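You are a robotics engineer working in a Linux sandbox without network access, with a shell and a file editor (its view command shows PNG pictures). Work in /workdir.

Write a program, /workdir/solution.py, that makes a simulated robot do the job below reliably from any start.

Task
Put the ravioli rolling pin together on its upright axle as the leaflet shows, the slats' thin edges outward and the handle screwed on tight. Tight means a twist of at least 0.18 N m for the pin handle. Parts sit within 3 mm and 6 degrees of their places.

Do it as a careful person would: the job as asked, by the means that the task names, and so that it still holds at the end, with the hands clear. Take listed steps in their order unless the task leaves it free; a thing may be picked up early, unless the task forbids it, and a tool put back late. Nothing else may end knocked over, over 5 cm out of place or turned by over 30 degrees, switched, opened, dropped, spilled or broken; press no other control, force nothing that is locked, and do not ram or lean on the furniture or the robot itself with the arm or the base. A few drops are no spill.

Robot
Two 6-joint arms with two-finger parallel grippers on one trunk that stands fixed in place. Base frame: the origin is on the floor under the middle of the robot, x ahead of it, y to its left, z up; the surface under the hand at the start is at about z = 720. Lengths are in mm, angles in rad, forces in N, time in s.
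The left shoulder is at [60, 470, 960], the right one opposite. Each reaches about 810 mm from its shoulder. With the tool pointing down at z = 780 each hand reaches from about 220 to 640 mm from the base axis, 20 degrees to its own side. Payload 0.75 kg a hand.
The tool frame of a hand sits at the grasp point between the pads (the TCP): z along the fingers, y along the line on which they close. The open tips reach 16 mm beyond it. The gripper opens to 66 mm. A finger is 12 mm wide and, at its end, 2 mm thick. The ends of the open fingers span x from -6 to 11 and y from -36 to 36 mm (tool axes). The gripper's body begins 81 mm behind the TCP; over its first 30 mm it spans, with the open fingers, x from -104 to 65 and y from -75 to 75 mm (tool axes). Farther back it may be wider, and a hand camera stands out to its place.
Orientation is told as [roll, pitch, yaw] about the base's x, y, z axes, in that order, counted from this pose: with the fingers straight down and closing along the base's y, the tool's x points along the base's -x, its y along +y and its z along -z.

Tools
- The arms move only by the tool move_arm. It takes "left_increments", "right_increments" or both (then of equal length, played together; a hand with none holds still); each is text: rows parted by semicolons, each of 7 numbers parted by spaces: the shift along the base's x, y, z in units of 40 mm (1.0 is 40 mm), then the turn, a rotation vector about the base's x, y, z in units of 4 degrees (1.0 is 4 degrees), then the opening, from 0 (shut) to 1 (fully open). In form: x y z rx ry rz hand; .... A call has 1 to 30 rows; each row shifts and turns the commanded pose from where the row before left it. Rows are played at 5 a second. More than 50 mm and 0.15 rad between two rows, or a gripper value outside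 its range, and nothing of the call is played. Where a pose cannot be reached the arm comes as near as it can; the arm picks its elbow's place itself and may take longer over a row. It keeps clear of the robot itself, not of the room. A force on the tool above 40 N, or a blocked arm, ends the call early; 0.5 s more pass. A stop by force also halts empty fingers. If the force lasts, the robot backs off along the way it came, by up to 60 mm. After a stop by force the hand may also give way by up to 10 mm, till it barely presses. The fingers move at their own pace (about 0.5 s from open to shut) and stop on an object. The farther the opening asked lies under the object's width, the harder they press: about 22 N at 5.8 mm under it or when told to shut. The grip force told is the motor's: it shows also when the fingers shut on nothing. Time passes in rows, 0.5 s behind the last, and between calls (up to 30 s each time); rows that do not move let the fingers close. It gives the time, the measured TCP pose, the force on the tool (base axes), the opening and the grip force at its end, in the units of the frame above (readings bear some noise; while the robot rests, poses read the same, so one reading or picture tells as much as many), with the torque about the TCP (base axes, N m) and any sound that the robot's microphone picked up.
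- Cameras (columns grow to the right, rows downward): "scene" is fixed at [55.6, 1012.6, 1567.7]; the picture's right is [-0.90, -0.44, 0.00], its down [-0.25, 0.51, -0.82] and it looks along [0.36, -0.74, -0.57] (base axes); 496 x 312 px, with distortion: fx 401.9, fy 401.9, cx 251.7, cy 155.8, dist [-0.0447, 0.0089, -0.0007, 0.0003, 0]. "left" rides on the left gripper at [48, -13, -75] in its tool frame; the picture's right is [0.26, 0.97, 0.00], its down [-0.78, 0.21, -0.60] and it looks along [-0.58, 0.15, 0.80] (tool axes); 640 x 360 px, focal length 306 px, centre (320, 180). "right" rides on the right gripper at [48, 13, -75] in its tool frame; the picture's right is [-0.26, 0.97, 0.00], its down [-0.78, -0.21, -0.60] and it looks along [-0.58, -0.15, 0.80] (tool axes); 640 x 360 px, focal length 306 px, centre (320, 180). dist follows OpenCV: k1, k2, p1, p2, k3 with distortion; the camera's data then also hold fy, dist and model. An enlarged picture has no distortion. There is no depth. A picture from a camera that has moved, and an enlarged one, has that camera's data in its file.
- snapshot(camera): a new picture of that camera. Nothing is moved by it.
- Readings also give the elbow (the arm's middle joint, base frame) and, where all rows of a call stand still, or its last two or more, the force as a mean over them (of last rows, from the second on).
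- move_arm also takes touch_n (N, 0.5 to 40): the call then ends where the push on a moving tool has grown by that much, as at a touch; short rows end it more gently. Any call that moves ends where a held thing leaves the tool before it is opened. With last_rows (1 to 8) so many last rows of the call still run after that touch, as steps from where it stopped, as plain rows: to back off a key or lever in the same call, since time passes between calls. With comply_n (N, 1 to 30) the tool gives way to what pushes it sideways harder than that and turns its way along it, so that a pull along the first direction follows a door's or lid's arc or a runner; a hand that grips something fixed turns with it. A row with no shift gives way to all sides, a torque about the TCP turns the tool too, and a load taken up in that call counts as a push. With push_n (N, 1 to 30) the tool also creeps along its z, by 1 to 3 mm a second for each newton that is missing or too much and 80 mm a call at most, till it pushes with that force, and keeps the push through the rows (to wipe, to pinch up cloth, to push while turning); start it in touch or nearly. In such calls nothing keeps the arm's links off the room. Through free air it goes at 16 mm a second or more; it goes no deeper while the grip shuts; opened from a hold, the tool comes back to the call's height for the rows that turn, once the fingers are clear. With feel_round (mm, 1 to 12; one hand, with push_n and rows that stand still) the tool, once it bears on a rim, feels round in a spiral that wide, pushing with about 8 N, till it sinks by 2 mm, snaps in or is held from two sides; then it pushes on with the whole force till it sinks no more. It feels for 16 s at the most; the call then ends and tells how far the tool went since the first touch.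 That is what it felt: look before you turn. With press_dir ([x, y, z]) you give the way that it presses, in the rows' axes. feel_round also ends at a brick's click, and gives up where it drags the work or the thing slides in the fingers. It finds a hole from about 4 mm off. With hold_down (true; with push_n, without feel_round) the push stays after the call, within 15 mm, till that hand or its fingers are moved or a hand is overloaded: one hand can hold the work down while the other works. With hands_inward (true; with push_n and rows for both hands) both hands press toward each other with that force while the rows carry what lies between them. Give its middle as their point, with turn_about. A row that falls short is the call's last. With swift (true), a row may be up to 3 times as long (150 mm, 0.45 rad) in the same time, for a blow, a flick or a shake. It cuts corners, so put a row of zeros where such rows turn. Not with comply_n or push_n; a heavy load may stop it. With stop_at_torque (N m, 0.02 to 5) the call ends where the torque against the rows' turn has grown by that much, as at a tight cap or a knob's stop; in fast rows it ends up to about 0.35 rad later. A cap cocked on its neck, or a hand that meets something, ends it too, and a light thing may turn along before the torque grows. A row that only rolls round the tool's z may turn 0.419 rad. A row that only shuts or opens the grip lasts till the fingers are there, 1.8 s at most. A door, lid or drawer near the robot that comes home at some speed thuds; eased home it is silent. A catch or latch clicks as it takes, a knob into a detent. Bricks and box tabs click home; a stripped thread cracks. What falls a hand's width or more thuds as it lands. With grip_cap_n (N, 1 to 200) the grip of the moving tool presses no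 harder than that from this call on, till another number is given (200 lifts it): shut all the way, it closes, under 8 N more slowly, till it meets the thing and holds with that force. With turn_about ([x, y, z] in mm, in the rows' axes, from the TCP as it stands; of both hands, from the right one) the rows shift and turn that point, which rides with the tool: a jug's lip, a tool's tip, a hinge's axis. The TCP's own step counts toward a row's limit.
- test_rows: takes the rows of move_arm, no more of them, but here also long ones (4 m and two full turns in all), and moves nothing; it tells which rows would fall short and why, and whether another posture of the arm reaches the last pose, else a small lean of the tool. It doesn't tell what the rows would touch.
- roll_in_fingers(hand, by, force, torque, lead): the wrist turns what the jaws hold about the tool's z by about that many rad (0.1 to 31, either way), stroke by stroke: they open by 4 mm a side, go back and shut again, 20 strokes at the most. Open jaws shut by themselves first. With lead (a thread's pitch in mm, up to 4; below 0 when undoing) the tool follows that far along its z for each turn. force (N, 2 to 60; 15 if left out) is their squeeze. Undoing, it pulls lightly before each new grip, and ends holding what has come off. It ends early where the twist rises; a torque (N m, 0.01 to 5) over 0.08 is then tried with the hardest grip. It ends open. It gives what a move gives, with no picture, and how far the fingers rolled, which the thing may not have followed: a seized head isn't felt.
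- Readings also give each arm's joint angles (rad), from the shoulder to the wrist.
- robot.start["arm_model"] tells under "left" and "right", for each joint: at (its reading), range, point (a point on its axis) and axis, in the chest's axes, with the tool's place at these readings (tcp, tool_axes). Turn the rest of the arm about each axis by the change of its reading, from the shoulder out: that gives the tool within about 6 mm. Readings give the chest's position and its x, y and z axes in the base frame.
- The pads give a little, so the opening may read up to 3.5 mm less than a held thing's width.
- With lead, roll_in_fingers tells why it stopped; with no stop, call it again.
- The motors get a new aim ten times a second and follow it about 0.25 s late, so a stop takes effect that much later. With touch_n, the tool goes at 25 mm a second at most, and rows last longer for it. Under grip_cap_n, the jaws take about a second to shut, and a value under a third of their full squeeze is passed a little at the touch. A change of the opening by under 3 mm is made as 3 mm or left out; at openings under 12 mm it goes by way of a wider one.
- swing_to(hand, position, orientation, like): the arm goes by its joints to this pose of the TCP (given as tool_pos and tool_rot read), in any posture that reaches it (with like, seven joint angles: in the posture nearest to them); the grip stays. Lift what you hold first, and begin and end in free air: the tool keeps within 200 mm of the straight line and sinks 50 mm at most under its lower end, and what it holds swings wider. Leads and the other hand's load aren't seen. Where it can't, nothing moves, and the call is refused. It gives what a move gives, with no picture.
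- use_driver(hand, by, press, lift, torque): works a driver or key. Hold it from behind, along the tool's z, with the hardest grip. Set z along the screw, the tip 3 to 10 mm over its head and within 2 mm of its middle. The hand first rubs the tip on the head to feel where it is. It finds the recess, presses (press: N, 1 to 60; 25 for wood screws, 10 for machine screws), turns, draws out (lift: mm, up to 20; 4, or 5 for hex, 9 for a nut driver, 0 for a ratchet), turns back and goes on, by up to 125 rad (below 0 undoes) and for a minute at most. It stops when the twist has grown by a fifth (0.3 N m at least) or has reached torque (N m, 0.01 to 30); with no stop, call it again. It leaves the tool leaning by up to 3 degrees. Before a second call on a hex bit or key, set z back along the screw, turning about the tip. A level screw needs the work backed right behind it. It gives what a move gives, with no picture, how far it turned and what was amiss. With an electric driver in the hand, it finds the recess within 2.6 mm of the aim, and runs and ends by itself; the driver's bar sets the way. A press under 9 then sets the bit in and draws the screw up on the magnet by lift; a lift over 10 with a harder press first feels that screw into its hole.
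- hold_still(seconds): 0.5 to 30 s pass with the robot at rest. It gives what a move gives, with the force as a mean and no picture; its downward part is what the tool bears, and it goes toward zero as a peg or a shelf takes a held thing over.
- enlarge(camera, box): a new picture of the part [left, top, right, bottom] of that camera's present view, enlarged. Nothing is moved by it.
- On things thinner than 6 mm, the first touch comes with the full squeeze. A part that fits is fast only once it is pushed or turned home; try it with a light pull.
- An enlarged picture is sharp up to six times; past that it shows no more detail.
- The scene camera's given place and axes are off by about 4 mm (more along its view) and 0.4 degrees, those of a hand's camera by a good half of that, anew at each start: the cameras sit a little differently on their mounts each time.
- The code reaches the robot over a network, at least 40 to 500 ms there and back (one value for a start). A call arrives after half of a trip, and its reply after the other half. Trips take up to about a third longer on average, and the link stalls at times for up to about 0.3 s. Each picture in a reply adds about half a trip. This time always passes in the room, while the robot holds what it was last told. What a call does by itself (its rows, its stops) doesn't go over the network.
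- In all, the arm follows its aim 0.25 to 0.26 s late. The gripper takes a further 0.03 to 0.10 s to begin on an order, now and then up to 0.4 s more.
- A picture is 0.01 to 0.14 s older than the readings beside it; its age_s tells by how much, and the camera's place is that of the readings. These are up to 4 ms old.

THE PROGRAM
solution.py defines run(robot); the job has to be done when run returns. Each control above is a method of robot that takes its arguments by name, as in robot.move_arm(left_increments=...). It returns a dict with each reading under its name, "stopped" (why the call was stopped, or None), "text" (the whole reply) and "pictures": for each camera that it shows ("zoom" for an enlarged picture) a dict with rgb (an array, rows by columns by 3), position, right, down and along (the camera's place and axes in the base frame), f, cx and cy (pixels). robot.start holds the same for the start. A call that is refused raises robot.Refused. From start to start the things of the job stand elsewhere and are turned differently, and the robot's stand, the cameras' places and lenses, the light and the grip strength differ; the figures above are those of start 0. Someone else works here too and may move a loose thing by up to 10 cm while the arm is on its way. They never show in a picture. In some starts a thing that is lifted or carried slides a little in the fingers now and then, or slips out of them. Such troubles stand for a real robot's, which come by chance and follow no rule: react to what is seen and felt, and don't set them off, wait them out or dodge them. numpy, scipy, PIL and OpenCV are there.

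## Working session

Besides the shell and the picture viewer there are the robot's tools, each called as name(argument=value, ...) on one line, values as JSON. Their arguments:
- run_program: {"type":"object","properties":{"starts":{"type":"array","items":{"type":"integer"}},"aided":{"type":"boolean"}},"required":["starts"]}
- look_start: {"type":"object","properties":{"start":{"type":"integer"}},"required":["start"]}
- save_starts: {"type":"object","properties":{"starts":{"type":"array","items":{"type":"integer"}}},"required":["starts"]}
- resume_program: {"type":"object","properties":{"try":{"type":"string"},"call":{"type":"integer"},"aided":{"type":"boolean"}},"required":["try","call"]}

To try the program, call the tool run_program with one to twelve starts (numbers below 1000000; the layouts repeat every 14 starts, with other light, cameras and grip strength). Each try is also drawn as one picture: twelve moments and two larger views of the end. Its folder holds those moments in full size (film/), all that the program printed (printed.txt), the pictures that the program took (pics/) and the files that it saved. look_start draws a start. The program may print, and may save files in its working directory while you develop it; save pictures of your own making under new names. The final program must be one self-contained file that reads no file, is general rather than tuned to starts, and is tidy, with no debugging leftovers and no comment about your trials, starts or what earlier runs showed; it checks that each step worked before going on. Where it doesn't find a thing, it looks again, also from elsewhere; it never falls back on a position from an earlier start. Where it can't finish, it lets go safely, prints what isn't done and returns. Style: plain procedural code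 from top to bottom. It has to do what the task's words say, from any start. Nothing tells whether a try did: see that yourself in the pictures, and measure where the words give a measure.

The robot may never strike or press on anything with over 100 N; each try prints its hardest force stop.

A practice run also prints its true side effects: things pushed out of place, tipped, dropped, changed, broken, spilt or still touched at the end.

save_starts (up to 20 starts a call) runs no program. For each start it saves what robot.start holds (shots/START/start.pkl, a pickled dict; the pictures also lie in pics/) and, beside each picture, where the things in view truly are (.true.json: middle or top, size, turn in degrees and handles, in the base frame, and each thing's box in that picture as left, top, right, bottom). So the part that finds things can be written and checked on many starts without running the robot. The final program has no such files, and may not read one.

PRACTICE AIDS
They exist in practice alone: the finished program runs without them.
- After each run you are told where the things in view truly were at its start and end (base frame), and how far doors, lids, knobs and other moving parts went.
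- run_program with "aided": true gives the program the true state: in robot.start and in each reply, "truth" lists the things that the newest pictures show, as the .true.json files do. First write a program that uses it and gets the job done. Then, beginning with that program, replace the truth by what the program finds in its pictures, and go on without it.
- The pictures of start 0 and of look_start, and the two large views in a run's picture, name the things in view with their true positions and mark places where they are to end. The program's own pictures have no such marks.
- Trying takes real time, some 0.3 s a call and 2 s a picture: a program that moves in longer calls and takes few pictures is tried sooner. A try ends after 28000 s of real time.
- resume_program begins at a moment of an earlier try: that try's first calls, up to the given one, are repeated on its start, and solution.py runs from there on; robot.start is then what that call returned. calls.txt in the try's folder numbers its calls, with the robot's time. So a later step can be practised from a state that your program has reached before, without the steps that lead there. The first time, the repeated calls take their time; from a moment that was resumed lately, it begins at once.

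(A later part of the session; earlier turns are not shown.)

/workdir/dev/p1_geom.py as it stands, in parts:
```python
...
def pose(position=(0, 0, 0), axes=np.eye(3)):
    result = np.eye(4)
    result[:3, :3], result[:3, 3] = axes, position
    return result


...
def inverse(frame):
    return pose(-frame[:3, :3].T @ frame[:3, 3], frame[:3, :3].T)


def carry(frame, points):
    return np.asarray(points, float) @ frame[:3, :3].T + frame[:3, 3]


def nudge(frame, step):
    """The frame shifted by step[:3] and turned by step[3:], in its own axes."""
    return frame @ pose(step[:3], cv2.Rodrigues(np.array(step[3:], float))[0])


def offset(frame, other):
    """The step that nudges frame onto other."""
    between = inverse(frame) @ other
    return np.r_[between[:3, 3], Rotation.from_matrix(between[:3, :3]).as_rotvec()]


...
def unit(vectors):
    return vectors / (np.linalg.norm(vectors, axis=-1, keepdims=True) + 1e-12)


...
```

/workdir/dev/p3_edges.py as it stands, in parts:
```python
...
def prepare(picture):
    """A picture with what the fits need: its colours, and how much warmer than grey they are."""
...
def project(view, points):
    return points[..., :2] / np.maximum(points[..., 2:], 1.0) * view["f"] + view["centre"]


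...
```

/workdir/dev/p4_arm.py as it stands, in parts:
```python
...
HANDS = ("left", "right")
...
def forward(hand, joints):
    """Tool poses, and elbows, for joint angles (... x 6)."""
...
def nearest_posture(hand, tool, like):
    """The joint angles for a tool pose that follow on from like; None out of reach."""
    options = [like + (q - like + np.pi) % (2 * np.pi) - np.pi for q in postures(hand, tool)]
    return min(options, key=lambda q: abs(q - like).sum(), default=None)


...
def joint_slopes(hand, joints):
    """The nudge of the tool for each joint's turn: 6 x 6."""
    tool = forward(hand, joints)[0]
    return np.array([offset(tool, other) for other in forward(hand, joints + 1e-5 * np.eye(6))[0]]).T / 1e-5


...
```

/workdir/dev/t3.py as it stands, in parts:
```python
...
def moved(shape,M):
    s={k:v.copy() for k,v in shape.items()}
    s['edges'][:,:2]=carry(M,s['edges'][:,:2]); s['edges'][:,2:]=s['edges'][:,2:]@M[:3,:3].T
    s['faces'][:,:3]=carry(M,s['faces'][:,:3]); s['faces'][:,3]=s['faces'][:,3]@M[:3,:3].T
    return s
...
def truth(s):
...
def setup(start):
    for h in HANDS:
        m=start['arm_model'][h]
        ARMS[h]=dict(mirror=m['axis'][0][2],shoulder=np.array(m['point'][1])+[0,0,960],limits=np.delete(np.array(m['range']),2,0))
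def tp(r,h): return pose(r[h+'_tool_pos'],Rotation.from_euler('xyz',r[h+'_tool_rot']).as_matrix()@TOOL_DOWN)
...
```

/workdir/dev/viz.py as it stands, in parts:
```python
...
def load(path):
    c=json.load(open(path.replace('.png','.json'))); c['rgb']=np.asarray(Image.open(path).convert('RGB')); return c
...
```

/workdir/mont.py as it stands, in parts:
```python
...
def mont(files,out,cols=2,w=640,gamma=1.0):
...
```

View /workdir/pics/m.png

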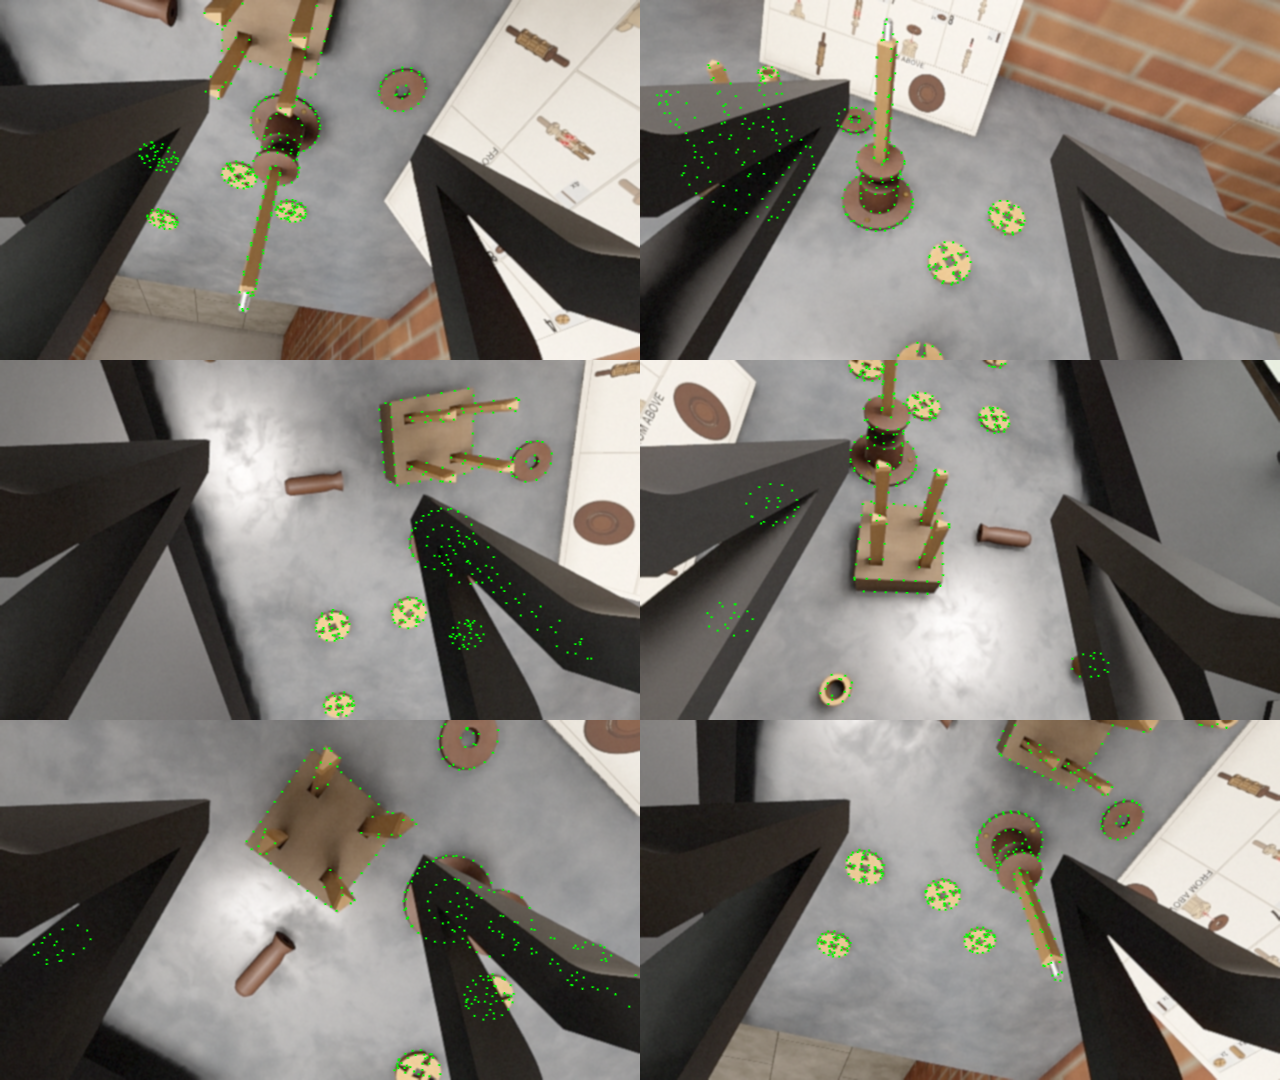

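```bash
cd /workdir; cat > dev/t4.py <<'E'
__name__='x'; exec(open('/workdir/dev/t3.py').read())
from scipy.optimize import least_squares
res=pickle.load(open('dev/cal.pkl','rb'))
for s in [0,4,8]:
  log=pickle.load(open(f'runs/008_start{s}/log.pkl','rb')); setup(log[0][2])
  for h in HANDS:
    D=[];E=[]
    for i,(n,k,r) in enumerate(log):
        if 'left_joint angles' in r: last=r; E.append(offset(forward(h,np.delete(r[h+'_joint angles'],2))[0],tp(r,h)))
        if n=='snapshot' and k['camera']==h and log[i-1][0]=='move_arm':
            M=inverse(tp(last,h))@prepare(r['pictures'][h])['read']; D.append(M[:3,3])
    if s==0: print(h,'mount',np.mean(D,0),np.std(D,0),'fk',np.mean(E,0),np.std(E,0), log[-1][2].keys())
    L=res[(s,h)]
    def grav(q):
        M,e=forward(h,q); z=M[:3,2]; w=M[:3,3]-200*z; com=w+90*z
        J=joint_slopes(h,q); 
        def hts(q):
            M,e=forward(h,q); w=M[:3,3]-200*M[:3,2]
            return np.array([(w+100*M[:3,2])[2],w[2],e[2],M[2,0]*100])
        return np.array([(hts(q+1e-4*d)-hts(q))/1e-4 for d in np.eye(6)])
    G=[grav(l['q']) for l in L]
    def model(x,l,g,lvl):
        tau=(g[:,0]*1.0+g[:,1]*.7+g[:,2]*.8)/1000*9.8
        dq=x[:6]*.001
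        if lvl>=1: dq=dq+np.r_[0,x[12:16],0]*.001*tau
        if lvl>=2: dq=dq+np.r_[0,x[16:20],0]*.001*np.tanh(tau/.1)
        if lvl>=3: dq=dq+x[20:26]*.001*(l['q']-L[0]['q'])
        return nudge(forward(h,l['q']+dq)[0]@l['mount'],x[6:12]*[1,1,1,.001,.001,.001])
    for lvl in range(4):
        def f(x):
            R=np.array([offset(model(x,l,g,lvl),l['true'])*[1,1,1,300,300,300] for l,g in zip(L,G)])
            return np.r_[R.ravel(),x[:6]/50,x[6:9]/2.5,x[9:12]/5,x[12:]/50]
        r=least_squares(f,np.zeros(26),loss='soft_l1'); R=r.fun[:6*len(L)].reshape(-1,6)/[1,1,1,5.24,5.24,5.24]
        print(s,h,lvl,'rms mm/deg',np.median(abs(R),0)*1.48, r.x[:[12,16,20,26][lvl]].round(0) if lvl in(1,2,3) else '')
E
python3 dev/t4.py
```

```text
left mount [ 47.59 -12.81 -75.05] [0.4  0.81 0.24] fk [ 0.13  0.03 -0.37 -0.   -0.   -0.  ] [0.35 0.34 0.35 0.   0.   0.  ] dict_keys(['stopped', 'text', 'taken', 'truth', 'pictures'])
0 left 0 rms mm/deg [1.02 1.12 0.7  0.1  0.23 0.07] 
0 left 1 rms mm/deg [1.01 1.35 0.63 0.07 0.16 0.07] [ 19.  11. -26. -56.  10.  16.   2.  -0.   6.   0.  -2.  -2.   0.  -3.  -1.  -4.]
0 left 2 rms mm/deg [0.97 1.34 0.61 0.06 0.17 0.08] [ 19.   5. -13. -56.  10.  16.   2.  -0.   6.   0.  -2.  -2.   0.  -3.  -2.  -5.  -5.  13.   1.   0.]
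0 left 3 rms mm/deg [1.15 0.64 0.58 0.06 0.16 0.13] [ 22.  -2.  -8. -55.   6.  17.   2.   1.   5.   1.  -2.  -2.  -1.  -2.  -2.  -6.   2.   8.   1.   1.  -7. -14.  -5.   0.  -3.  -0.]
right mount [ 47.66  12.48 -74.36] [0.85 0.65 0.32] fk [ 0.21  0.05 -0.31 -0.   -0.    0.  ] [0.39 0.34 0.35 0.   0.   0.  ] dict_keys(['stopped', 'text', 'taken', 'truth', 'pictures'])
0 right 0 rms mm/deg [0.37 1.02 0.53 0.14 0.15 0.04] 
0 right 1 rms mm/deg [0.36 0.9  0.53 0.17 0.12 0.07] [-10.  -1.  16.  30.  -8. -79.   3.  -2.  -1.  -2.   1.  -0.   0.   2.   2.  -1.]
0 right 2 rms mm/deg [0.41 0.92 0.56 0.13 0.06 0.05] [-10.  -0.   8.  30.  -9. -79.   3.  -2.  -1.  -2.   1.  -0.   0.   2.  -1.  -3.   0.  -8.   2.   1.]
0 right 3 rms mm/deg [0.4  0.84 0.39 0.15 0.08 0.09] [-12.  -3.  11.  31.  -7. -80.   3.  -2.  -2.  -2.   1.  -0.  -1.   4.   2.  -0.   3. -11.   0.  -2.  -5. -14.  -2.  -0.   1.  -0.]
4 left 0 rms mm/deg [0.45 0.8  0.6  0.07 0.04 0.05] 
4 left 1 rms mm/deg [0.46 0.8  0.57 0.08 0.04 0.05] [ -7.  -6.   7.  20. -17.   6.  -0.  -2.   4.   2.   1.   1.   0.  -1.   0.   1.]
4 left 2 rms mm/deg [0.45 0.78 0.57 0.08 0.04 0.04] [ -7.  -3.   3.  20. -17.   6.  -0.  -2.   4.   2.   1.   1.   0.  -1.  -0.  -0.   3.  -3.   0.   1.]
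4 left 3 rms mm/deg [0.49 0.8  0.51 0.07 0.06 0.06] [ -7. -10.   9.  20. -18.   6.  -0.  -2.   4.   2.   1.   1.  -1.   1.   0.  -1.  10.  -9.   0.   1.  -1. -11.  -3.  -0.  -0.   0.]
4 right 0 rms mm/deg [1.73 1.1  0.5  0.17 0.41 0.1 ] 
4 right 1 rms mm/deg [1.85 1.06 0.42 0.16 0.4  0.14] [ 13.  -1.   9. -28. -19.  49.  -1.   2.  -3.   4.   3.   3.  -0.   1.   3.  -2.]
4 right 2 rms mm/deg [1.71 1.05 0.36 0.15 0.38 0.13] [ 13.  -0.   4. -28. -18.  49.  -1.   2.  -3.   4.   2.   3.  -0.   1.   0.   2.   0.  -4.   1.  -1.]
4 right 3 rms mm/deg [1.36 0.67 0.36 0.15 0.33 0.14] [ 13.  -8.  11. -28. -15.  49.  -1.   2.  -3.   3.   3.   3.  -3.   4.   3.   5.   8. -11.   1.  -4.  -0. -13.   6.   0.   4.  -1.]
8 left 0 rms mm/deg [2.87 2.18 1.83 0.1  0.46 0.12] 
8 left 1 rms mm/deg [3.   2.4  1.38 0.17 0.41 0.14] [  1. -28.  11.  15. -38. -45.  -1.   1.  -1.   4.  -6.  -2.  -1.  -1.   1.  -3.]
8 left 2 rms mm/deg [3.04 2.41 1.28 0.18 0.39 0.13] [  1. -14.   5.  15. -38. -45.  -1.   1.  -1.   4.  -6.  -2.  -1.  -2.   2.  -7.  14.  -5.  -1.   2.]
8 left 3 rms mm/deg [1.53 1.4  1.04 0.1  0.38 0.25] [ -4. -26.  19.  14. -30. -46.  -1.  -0.   2.   2.  -5.  -2.  -3.   5.   2.  -4.  26. -19.  -1.  -1.  14.  -8.   1.  -1.   4.   0.]
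8 right 0 rms mm/deg [1.33 1.27 1.11 0.22 0.37 0.14] 
8 right 1 rms mm/deg [1.14 1.12 1.18 0.15 0.42 0.19] [-5.  1.  3.  0.  9. 44.  0. -1.  1. -3. -3. -2.  0.  1. -4. -2.]
8 right 2 rms mm/deg [1.13 1.17 1.18 0.14 0.42 0.18] [-5.  1.  2.  0.  9. 44.  0. -1.  1. -3. -3. -2.  1.  1. -4. -8. -1. -2. -0.  2.]
8 right 3 rms mm/deg [1.12 1.35 0.79 0.14 0.46 0.1 ] [ -9.   4.  -0.   1.   5.  43.   0.   0.  -2.  -2.  -2.  -1.   1.   1.  -2.  -7.  -4.   0.  -0.   2. -10.  -1.  -3.   1.  -4.  -1.]
```

```bash
cd /workdir; cat > dev/t5.py <<'E'
__name__='x'; exec(open('/workdir/dev/t3.py').read())
from scipy.optimize import least_squares
res=pickle.load(open('dev/cal.pkl','rb'))
for s in [0,4,8]:
  log=pickle.load(open(f'runs/008_start{s}/log.pkl','rb')); setup(log[0][2])
  for h in HANDS:
    L=res[(s,h)]
    for l in L:
        qs=[np.delete(r[h+'_joint angles'],2) for n,k,r in log[:l['i']] if 'left_joint angles' in r]
        d=np.zeros(6)
        for a,b in zip(qs[:-1],qs[1:]): d=np.clip(d+(b-a)/.005,-1,1)
        l['dir']=d
        M=forward(h,l['q'])[0]; l['mount']=L[0]['mount']
        def hts(q):
            M,e=forward(h,q); w=M[:3,3]-200*M[:3,2]
            return carry(M,[-8,0,-110])[2]+.7*w[2]+.8*e[2]
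        l['tau']=np.array([(hts(l['q']+1e-4*d)-hts(l['q']))/1e-4 for d in np.eye(6)])/100
    def model(x,l,lvl):
        dq=x[:6]*.001
        if lvl&1: dq=dq+x[12:18]*.001*l['dir']
        if lvl&2: dq=dq+x[18:24]*.001*np.tanh(l['tau']/.03)
        if lvl&4: dq=dq+x[24:30]*.001*l['tau']
        if lvl&8: dq=dq+x[30:36]*.001*np.sin(l['q'])+x[36:42]*.001*np.cos(l['q'])
        return nudge(forward(h,l['q']+dq)[0]@l['mount'],x[6:12]*[1,1,1,.001,.001,.001])
    for lvl in [1,7,8]:
        def f(x):
            R=np.array([offset(model(x,l,lvl),l['true'])*[1,1,1,300,300,300] for l in L])
            return np.r_[R.ravel(),x[:6]/50,x[6:9]/2.5,x[9:12]/5,x[12:]/20]
        r=least_squares(f,np.zeros(42),loss='soft_l1'); R=r.fun[:6*len(L)].reshape(-1,6)/[1,1,1,5.24,5.24,5.24]
        print(s,h,lvl,np.median(abs(R),0)*1.48, {1:r.x[12:18],7:r.x[12:30],8:r.x[30:]}[lvl].round(0))
log=pickle.load(open(f'runs/008_start8/log.pkl','rb'))
for s in [4,8]:
  log=pickle.load(open(f'runs/008_start{s}/log.pkl','rb'))
  for i,(n,k,r) in enumerate(log):
    if n=='hold_still':
        h=log[i-1][1]['camera']; c=log[i-2][1]['q']
        qa=nearest_posture(h,tp(log[i-2][2],h),c); qb=nearest_posture(h,tp(r,h),c)
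        if h=='left': print(s,h,c,((c-qa)*1000).round(0),((c-qb)*1000).round(0))
E
python3 dev/t5.py
```

```text
0 left 1 [0.97 1.15 0.73 0.09 0.19 0.09] [-0. -1.  0. -0. -0. -0.]
0 left 7 [1.06 1.42 0.56 0.08 0.16 0.09] [-0. -0.  0.  0. -0. -0. -0. -1.  3.  0. -0.  4. -0.  0. -3. -1. -5.  0.]
0 left 8 [0.8  0.87 0.51 0.07 0.17 0.11] [  1. -10.  -0.   0.  -3.  -1.  10.  -5.   6.  -1.  -0.   1.]
0 right 1 [0.47 1.05 0.45 0.14 0.11 0.06] [-1.  0. -0.  0.  1. -1.]
0 right 7 [0.45 1.08 0.55 0.14 0.06 0.04] [-1.  0. -1.  0.  0. -1.  0. -0. -2.  1. -0. -4. -0.  0.  1. -0. -0. -0.]
0 right 8 [0.28 0.94 0.49 0.1  0.07 0.14] [-2. -5.  5. -2.  2.  0.  4. -3.  2. -1.  0. -1.]
4 left 1 [0.42 0.72 0.55 0.07 0.05 0.05] [-0. -0.  0. -0.  0. -0.]
4 left 7 [0.41 0.75 0.56 0.07 0.06 0.07] [-0. -0.  0. -0.  0. -0.  0.  1. -1.  0.  0.  2.  0.  0. -1.  0.  1.  0.]
4 left 8 [0.46 0.65 0.51 0.06 0.05 0.05] [-0. -1.  1. -0. -0.  0.  1.  6.  3.  0.  1.  1.]
4 right 1 [1.57 1.09 0.49 0.16 0.37 0.15] [-0.  0. -0. -0. -1. -0.]
4 right 7 [1.51 1.06 0.37 0.16 0.4  0.14] [ -1.   0.  -0.  -0.  -1.  -0.   0.  -0.  -1.   1.  -2. -11.  -0.  -0.   1.   2.   4.  -0.]
4 right 8 [1.58 0.72 0.4  0.14 0.27 0.19] [ 5.  6. -5. -1.  5.  0.  2. 11. -5. -1.  3.  1.]
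8 left 1 [2.62 2.17 2.12 0.11 0.43 0.13] [ 1.  0. -1. -1.  0. -0.]
8 left 7 [2.61 2.56 0.99 0.09 0.36 0.16] [  1.  -1.  -1.  -1.  -0.  -0.   0.   4.  -1.  -1.   2. -28.   0.  -1.  -1.   2.  -8.  -0.]
8 left 8 [1.41 1.73 1.3  0.16 0.37 0.24] [18.  8. -5. -2.  7. -1. -3. -9. -2.  0.  0.  2.]
8 right 1 [1.54 1.56 0.99 0.26 0.4  0.14] [-1. -0. -0. -0.  1. -2.]
8 right 7 [1.43 1.61 1.05 0.19 0.32 0.14] [-0. -0. -0. -0.  2. -1.  0. -0. -0. -1.  2. 24.  0.  0.  1. -3. -9.  0.]
8 right 8 [1.03 1.53 0.85 0.14 0.4  0.15] [-11.  -5.  -6.   1.  -6.  -3.   6.  -6.   2.  -0.  -6.  -2.]
4 left [ 0.78  0.49  0.71  0.02  1.92 -0.64] [ -2. -29. -25.  -4.   5.  -3.] [ -2. -29. -12.   2.   0.  -3.]
4 left [ 0.78  0.49  0.71  0.02  1.92 -0.64] [  7. -11.   2.  -1.   3.   7.] [  7. -13.   3.  -2.   2.   6.]
4 left [0.17 0.03 2.32 2.1  0.86 0.67] [ -6. -26. -15.  -0.   2.   0.] [ -7. -23. -12.   1.   6.  -2.]
4 left [0.17 0.03 2.32 2.1  0.86 0.67] [ 7. -8.  0.  5.  2.  5.] [ 7. -9. -0.  9.  0.  2.]
4 left [ 1.18 -0.15  1.9  -0.92  1.09 -1.72] [ -3. -15. -21.  -9.  -0.  -0.] [ -2. -15. -18.  -8.   0.  -0.]
4 left [ 1.18 -0.15  1.9  -0.92  1.09 -1.72] [ 4. -6.  1. -4. -3.  2.] [ 4. -7. -1. -7. -3.  3.]
8 left [ 0.78  0.49  0.71  0.02  1.92 -0.64] [ -5. -29. -14.  -0.  -6.  -5.] [ -4. -30.  -8.   0.  -9.  -4.]
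8 left [ 0.78  0.49  0.71  0.02  1.92 -0.64] [ 8. -7. -4.  2.  0. 10.] [ 8. -9. -3. -1. -3. 10.]
8 left [0.17 0.03 2.32 2.1  0.86 0.67] [ -4. -22. -19.  -3.   0.   4.] [ -4. -22. -17.  -6.  -1.   7.]
8 left [0.17 0.03 2.32 2.1  0.86 0.67] [ 7. -7.  0.  8.  3.  1.] [ 8. -7. -2.  8.  2.  1.]
8 left [ 1.18 -0.15  1.9  -0.92  1.09 -1.72] [ -5. -24. -15. -11.  -6.  -5.] [ -5. -23. -12.  -9.  -6.  -6.]
8 left [ 1.18 -0.15  1.9  -0.92  1.09 -1.72] [ 7. -5. -1. -5.  1.  9.] [ 8. -4. -6. -5.  4. 10.]
```

```bash
cd /workdir
cat > dev/t6.py <<'E'
__name__='x'; exec(open('/workdir/dev/t3.py').read())
log=pickle.load(open(f'runs/008_start0/log.pkl','rb'))
ims=[]
for i,(n,k,r) in enumerate(log):
    if i>len(log)-22 and n=='snapshot':
        h=k['camera']; print(i,h,log[i-1][2][h+'_finger_gap'])
        ims.append((255*(r['pictures'][h]['rgb']/255)**.55).astype('uint8'))
mont([ims[i] for i in (0,1,2,3,4,7)],'pics/m.png')
E
python3 dev/t6.py
```

```text
191 left 65.9
193 left 39.9
195 left 19.9
197 left 0.0
201 right 65.9
203 right 39.9
205 right 19.9
207 right 0.0
```

View /workdir/pics/m.png

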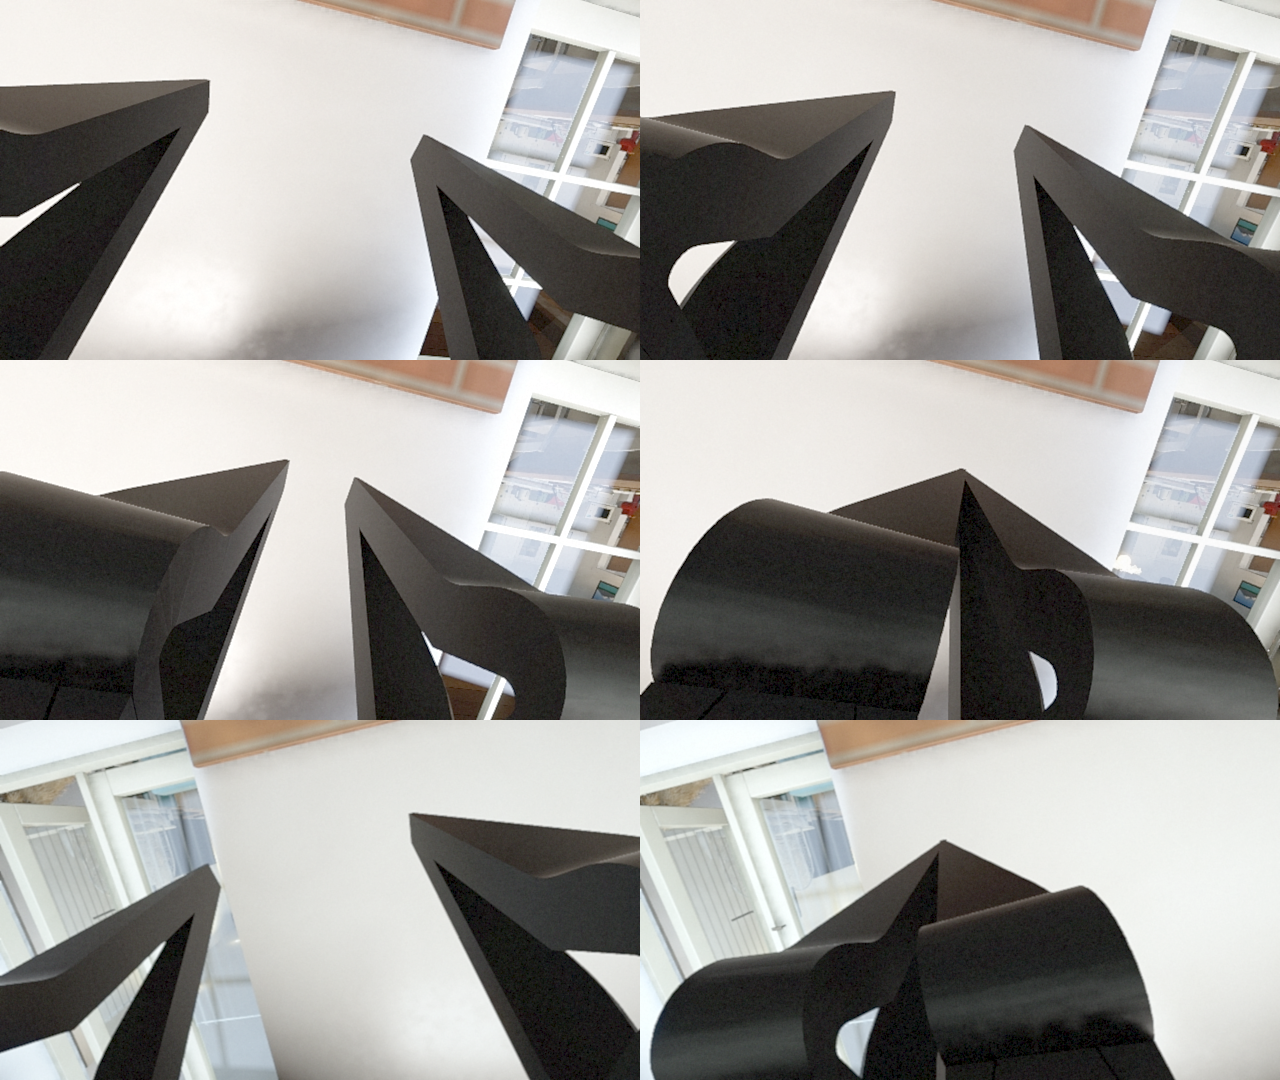

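```bash
cd /workdir
cat > dev/t7.py <<'E'
__name__='x'; exec(open('/workdir/dev/t3.py').read())
from scipy.optimize import least_squares
def nominal(h):
    s=1 if h=='left' else -1
    R=np.array([[.2565*s,.9665,0],[-.7758,.2057*s,-.5965],[-.5764,.153*s,.8027]]).T
    return pose([48,-12.75*s,-74.7],Rotation.from_matrix(R).as_matrix())
v=dict(f=305.9,centre=np.array([319.5,179.5]))
obs={'A':[(65.9,-1,209,81),(65.9,1,424,135),(39.9,-1,255,92),(39.9,1,386,125),(19.9,-1,288,101),(19.9,1,355,118),(0,1,322,109)],
'B':[(65.9,-1,209,113),(65.9,1,411,160),(39.9,-1,252,121),(39.9,1,375,151),(19.9,1,346,144)],
'C':[(65.9,-1,37,135),(39.9,-1,145,160),(65.9,1,585,257),(39.9,1,510,237),(19.9,1,455,223)],
'D':[(65.9,-1,180,128),(65.9,1,437,185),(39.9,-1,232,140),(39.9,1,394,177),(19.9,1,360,170)]}
def f(x):
    C=nudge(nominal('left'),np.r_[x[:3],0,0,0]);R=[]
    for j,(k,L) in enumerate(obs.items()):
        for g,s,u,w in L: R+=list(project(v,carry(inverse(C),[x[3+3*j],s*(g/2+x[4+3*j]),x[5+3*j]]))-[u,w])
    return np.r_[R,(x[:3]-[2,0,6])*[.1,1,1]]
r=least_squares(f,np.r_[2,0,6,[5,0,10]*4]); print(r.x[:3],r.x[3:].reshape(4,3),abs(r.fun).max())
C=nudge(nominal('left'),np.r_[r.x[:3],0,0,0])
def onp(g,s,u,w):
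    d=C[:3,:3]@np.r_[(np.array([u,w])-v['centre'])/v['f'],1]; return C[:3,3]+d*(s*g/2-C[1,3])/d[1]
for a in [(65.9,-1,68,359),(39.9,-1,148,359),(65.9,1,450,359),(39.9,1,398,359),(19.9,1,360,359),(39.9,1,560,245),(39.9,1,600,260),(19.9,1,500,226),(19.9,1,540,250),(19.9,1,565,300),(19.9,1,560,350)]: print(a,onp(*a))
# outer camera-side edge: planes through camera
rows=[]
for g,s,p,q in [(65.9,-1,(205,79),(0,87)),(39.9,-1,(250,91),(0,119)),(19.9,-1,(286,100),(100,135)),(0,-1,(320,108),(190,153)),(0,1,(325,110),(470,210)),(19.9,1,(358,118),(520,217)),(39.9,1,(389,126),(600,240))]:
    d=[C[:3,:3]@np.r_[(np.array(u)-v['centre'])/v['f'],1] for u in (p,q)]; n=unit(np.cross(*d)); rows.append((n*[1,s,1],n@C[:3,3]-n[1]*s*g/2))
A=np.array([a for a,b in rows]);b=np.array([b for a,b in rows])
for z in (16,0,-20,-35,-50): print(z,np.linalg.lstsq(A[:,:2],b-A[:,2]*z,rcond=None)[:2])
E
python3 dev/t7.py
```

```text
[ 0.99 -0.    6.  ] [[  8.02   0.55  17.36]
 [ -1.42   0.34  16.76]
 [ 18.73   6.53 -37.53]
 [  1.04   2.78   0.05]] 6.596159556442217
(65.9, -1, 68, 359) [ -7.86 -32.95 -50.7 ]
(39.9, -1, 148, 359) [  5.01 -19.95 -54.56]
(65.9, 1, 450, 359) [-14.12  32.95 -40.97]
(39.9, 1, 398, 359) [-12.26  19.95 -43.14]
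(19.9, 1, 360, 359) [ -6.93   9.95 -46.42]
(39.9, 1, 560, 245) [ 27.37  19.95 -48.14]
(39.9, 1, 600, 260) [ 29.42  19.95 -51.68]
(19.9, 1, 500, 226) [ 29.81   9.95 -50.24]
(19.9, 1, 540, 250) [ 31.56   9.95 -54.44]
(19.9, 1, 565, 300) [ 30.85   9.95 -58.18]
(19.9, 1, 560, 350) [ 28.44   9.95 -60.36]
16 (array([8.59, 1.52]), array([0.33]))
0 (array([12.1 ,  7.86]), array([0.29]))
-20 (array([16.5 , 15.77]), array([0.39]))
-35 (array([19.79, 21.71]), array([0.57]))
-50 (array([23.09, 27.64]), array([0.84]))
```

```bash
cd /workdir; cat >> dev/t7.py <<'E'
print('----')
obs.pop('C')
lines={'in+':[(65.9,-1,(200,84),(37,135)),(39.9,-1,(250,95),(145,160)),(65.9,1,(424,135),(585,257)),(39.9,1,(386,125),(510,237)),(19.9,1,(355,118),(450,220))],
'in-':[(65.9,-1,(209,113),(68,359)),(39.9,-1,(252,121),(148,359)),(65.9,1,(411,160),(450,359)),(39.9,1,(375,151),(398,359)),(19.9,1,(346,144),(360,359)),(19.9,-1,(278,146),(203,359))],
'out+':[(65.9,-1,(205,79),(0,87)),(39.9,-1,(250,91),(0,119)),(19.9,-1,(286,100),(100,135)),(0,-1,(320,108),(190,153)),(0,1,(325,110),(470,210)),(19.9,1,(358,118),(520,217)),(39.9,1,(389,126),(600,240))]}
def f(x):
    C=nudge(nominal('left'),np.r_[x[:3],x[3:6]*.001]);R=[];I=inverse(C)
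    for j,(k,L) in enumerate(obs.items()):
        for g,s,u,w in L: R+=list(project(v,carry(I,[x[6+3*j],s*(g/2+x[7+3*j]),x[8+3*j]]))-[u,w])
    for j,(k,L) in enumerate(lines.items()):
        y=x[15+4*j:]
        for g,s,p,q in L:
            a,b=project(v,carry(I,[[y[0],s*(g/2+y[1]),16],[y[2],s*(g/2+y[3]),-30]])); n=unit((b-a)[::-1]*[1,-1]); R+=[n@(p-a),n@(q-a)]
    return np.r_[R,(x[:3]-[2,0,6])*[.3,1,1],x[3:6]/4]
r=least_squares(f,np.r_[2,0,6,0,0,0,[5,0,10]*3,[5,0,10,5]*3],loss='soft_l1'); print(r.x[:6],r.x[6:15].reshape(3,3),r.x[15:].reshape(3,4),r.fun.round(1))
E
python3 dev/t7.py | sed -n '/----/,$p'
```

```text
----
[ 1.2  -0.01  5.99  0.18  0.21 -1.51] [[ 8.34  0.48 16.8 ]
 [-0.75  0.04 15.69]
 [ 1.71  2.42 -0.88]] [[  8.39   0.74  16.74   6.57]
 [ -0.88   0.12 -18.61   5.01]
 [  8.77   1.18  18.79  19.55]] [ 0.5 -0.1 -0.1 -0.2  0.1  0.4 -0.1  0.3  0.7 -0.1  0.4 -0.4  2.2  0.8 -0.6 -1.2  0.2 -0.3 -0.2  1.  -0.5 -0.  -0.7  0.1 -0.3  0.3 -0.5  1.1  0.2  0.1  0.3 -0.5  0.3 -1.1  0.1 -0.9 -0.2  0.9 -0.
 -1.4  0.3 -0.1 -0.6  1.5  1.2 -0.3 -0.1  0.7 -0.1  0.1  0.5 -1.5  0.7  2.   0.1 -0.1 -0.9  0.7 -0.7  0.1 -0.1 -2.2  0.   0.3 -0.9 -2.3 -0.1 -0.4 -0.2  3.5 -0.2 -0.  -0.   0.   0.1 -0.4]
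```

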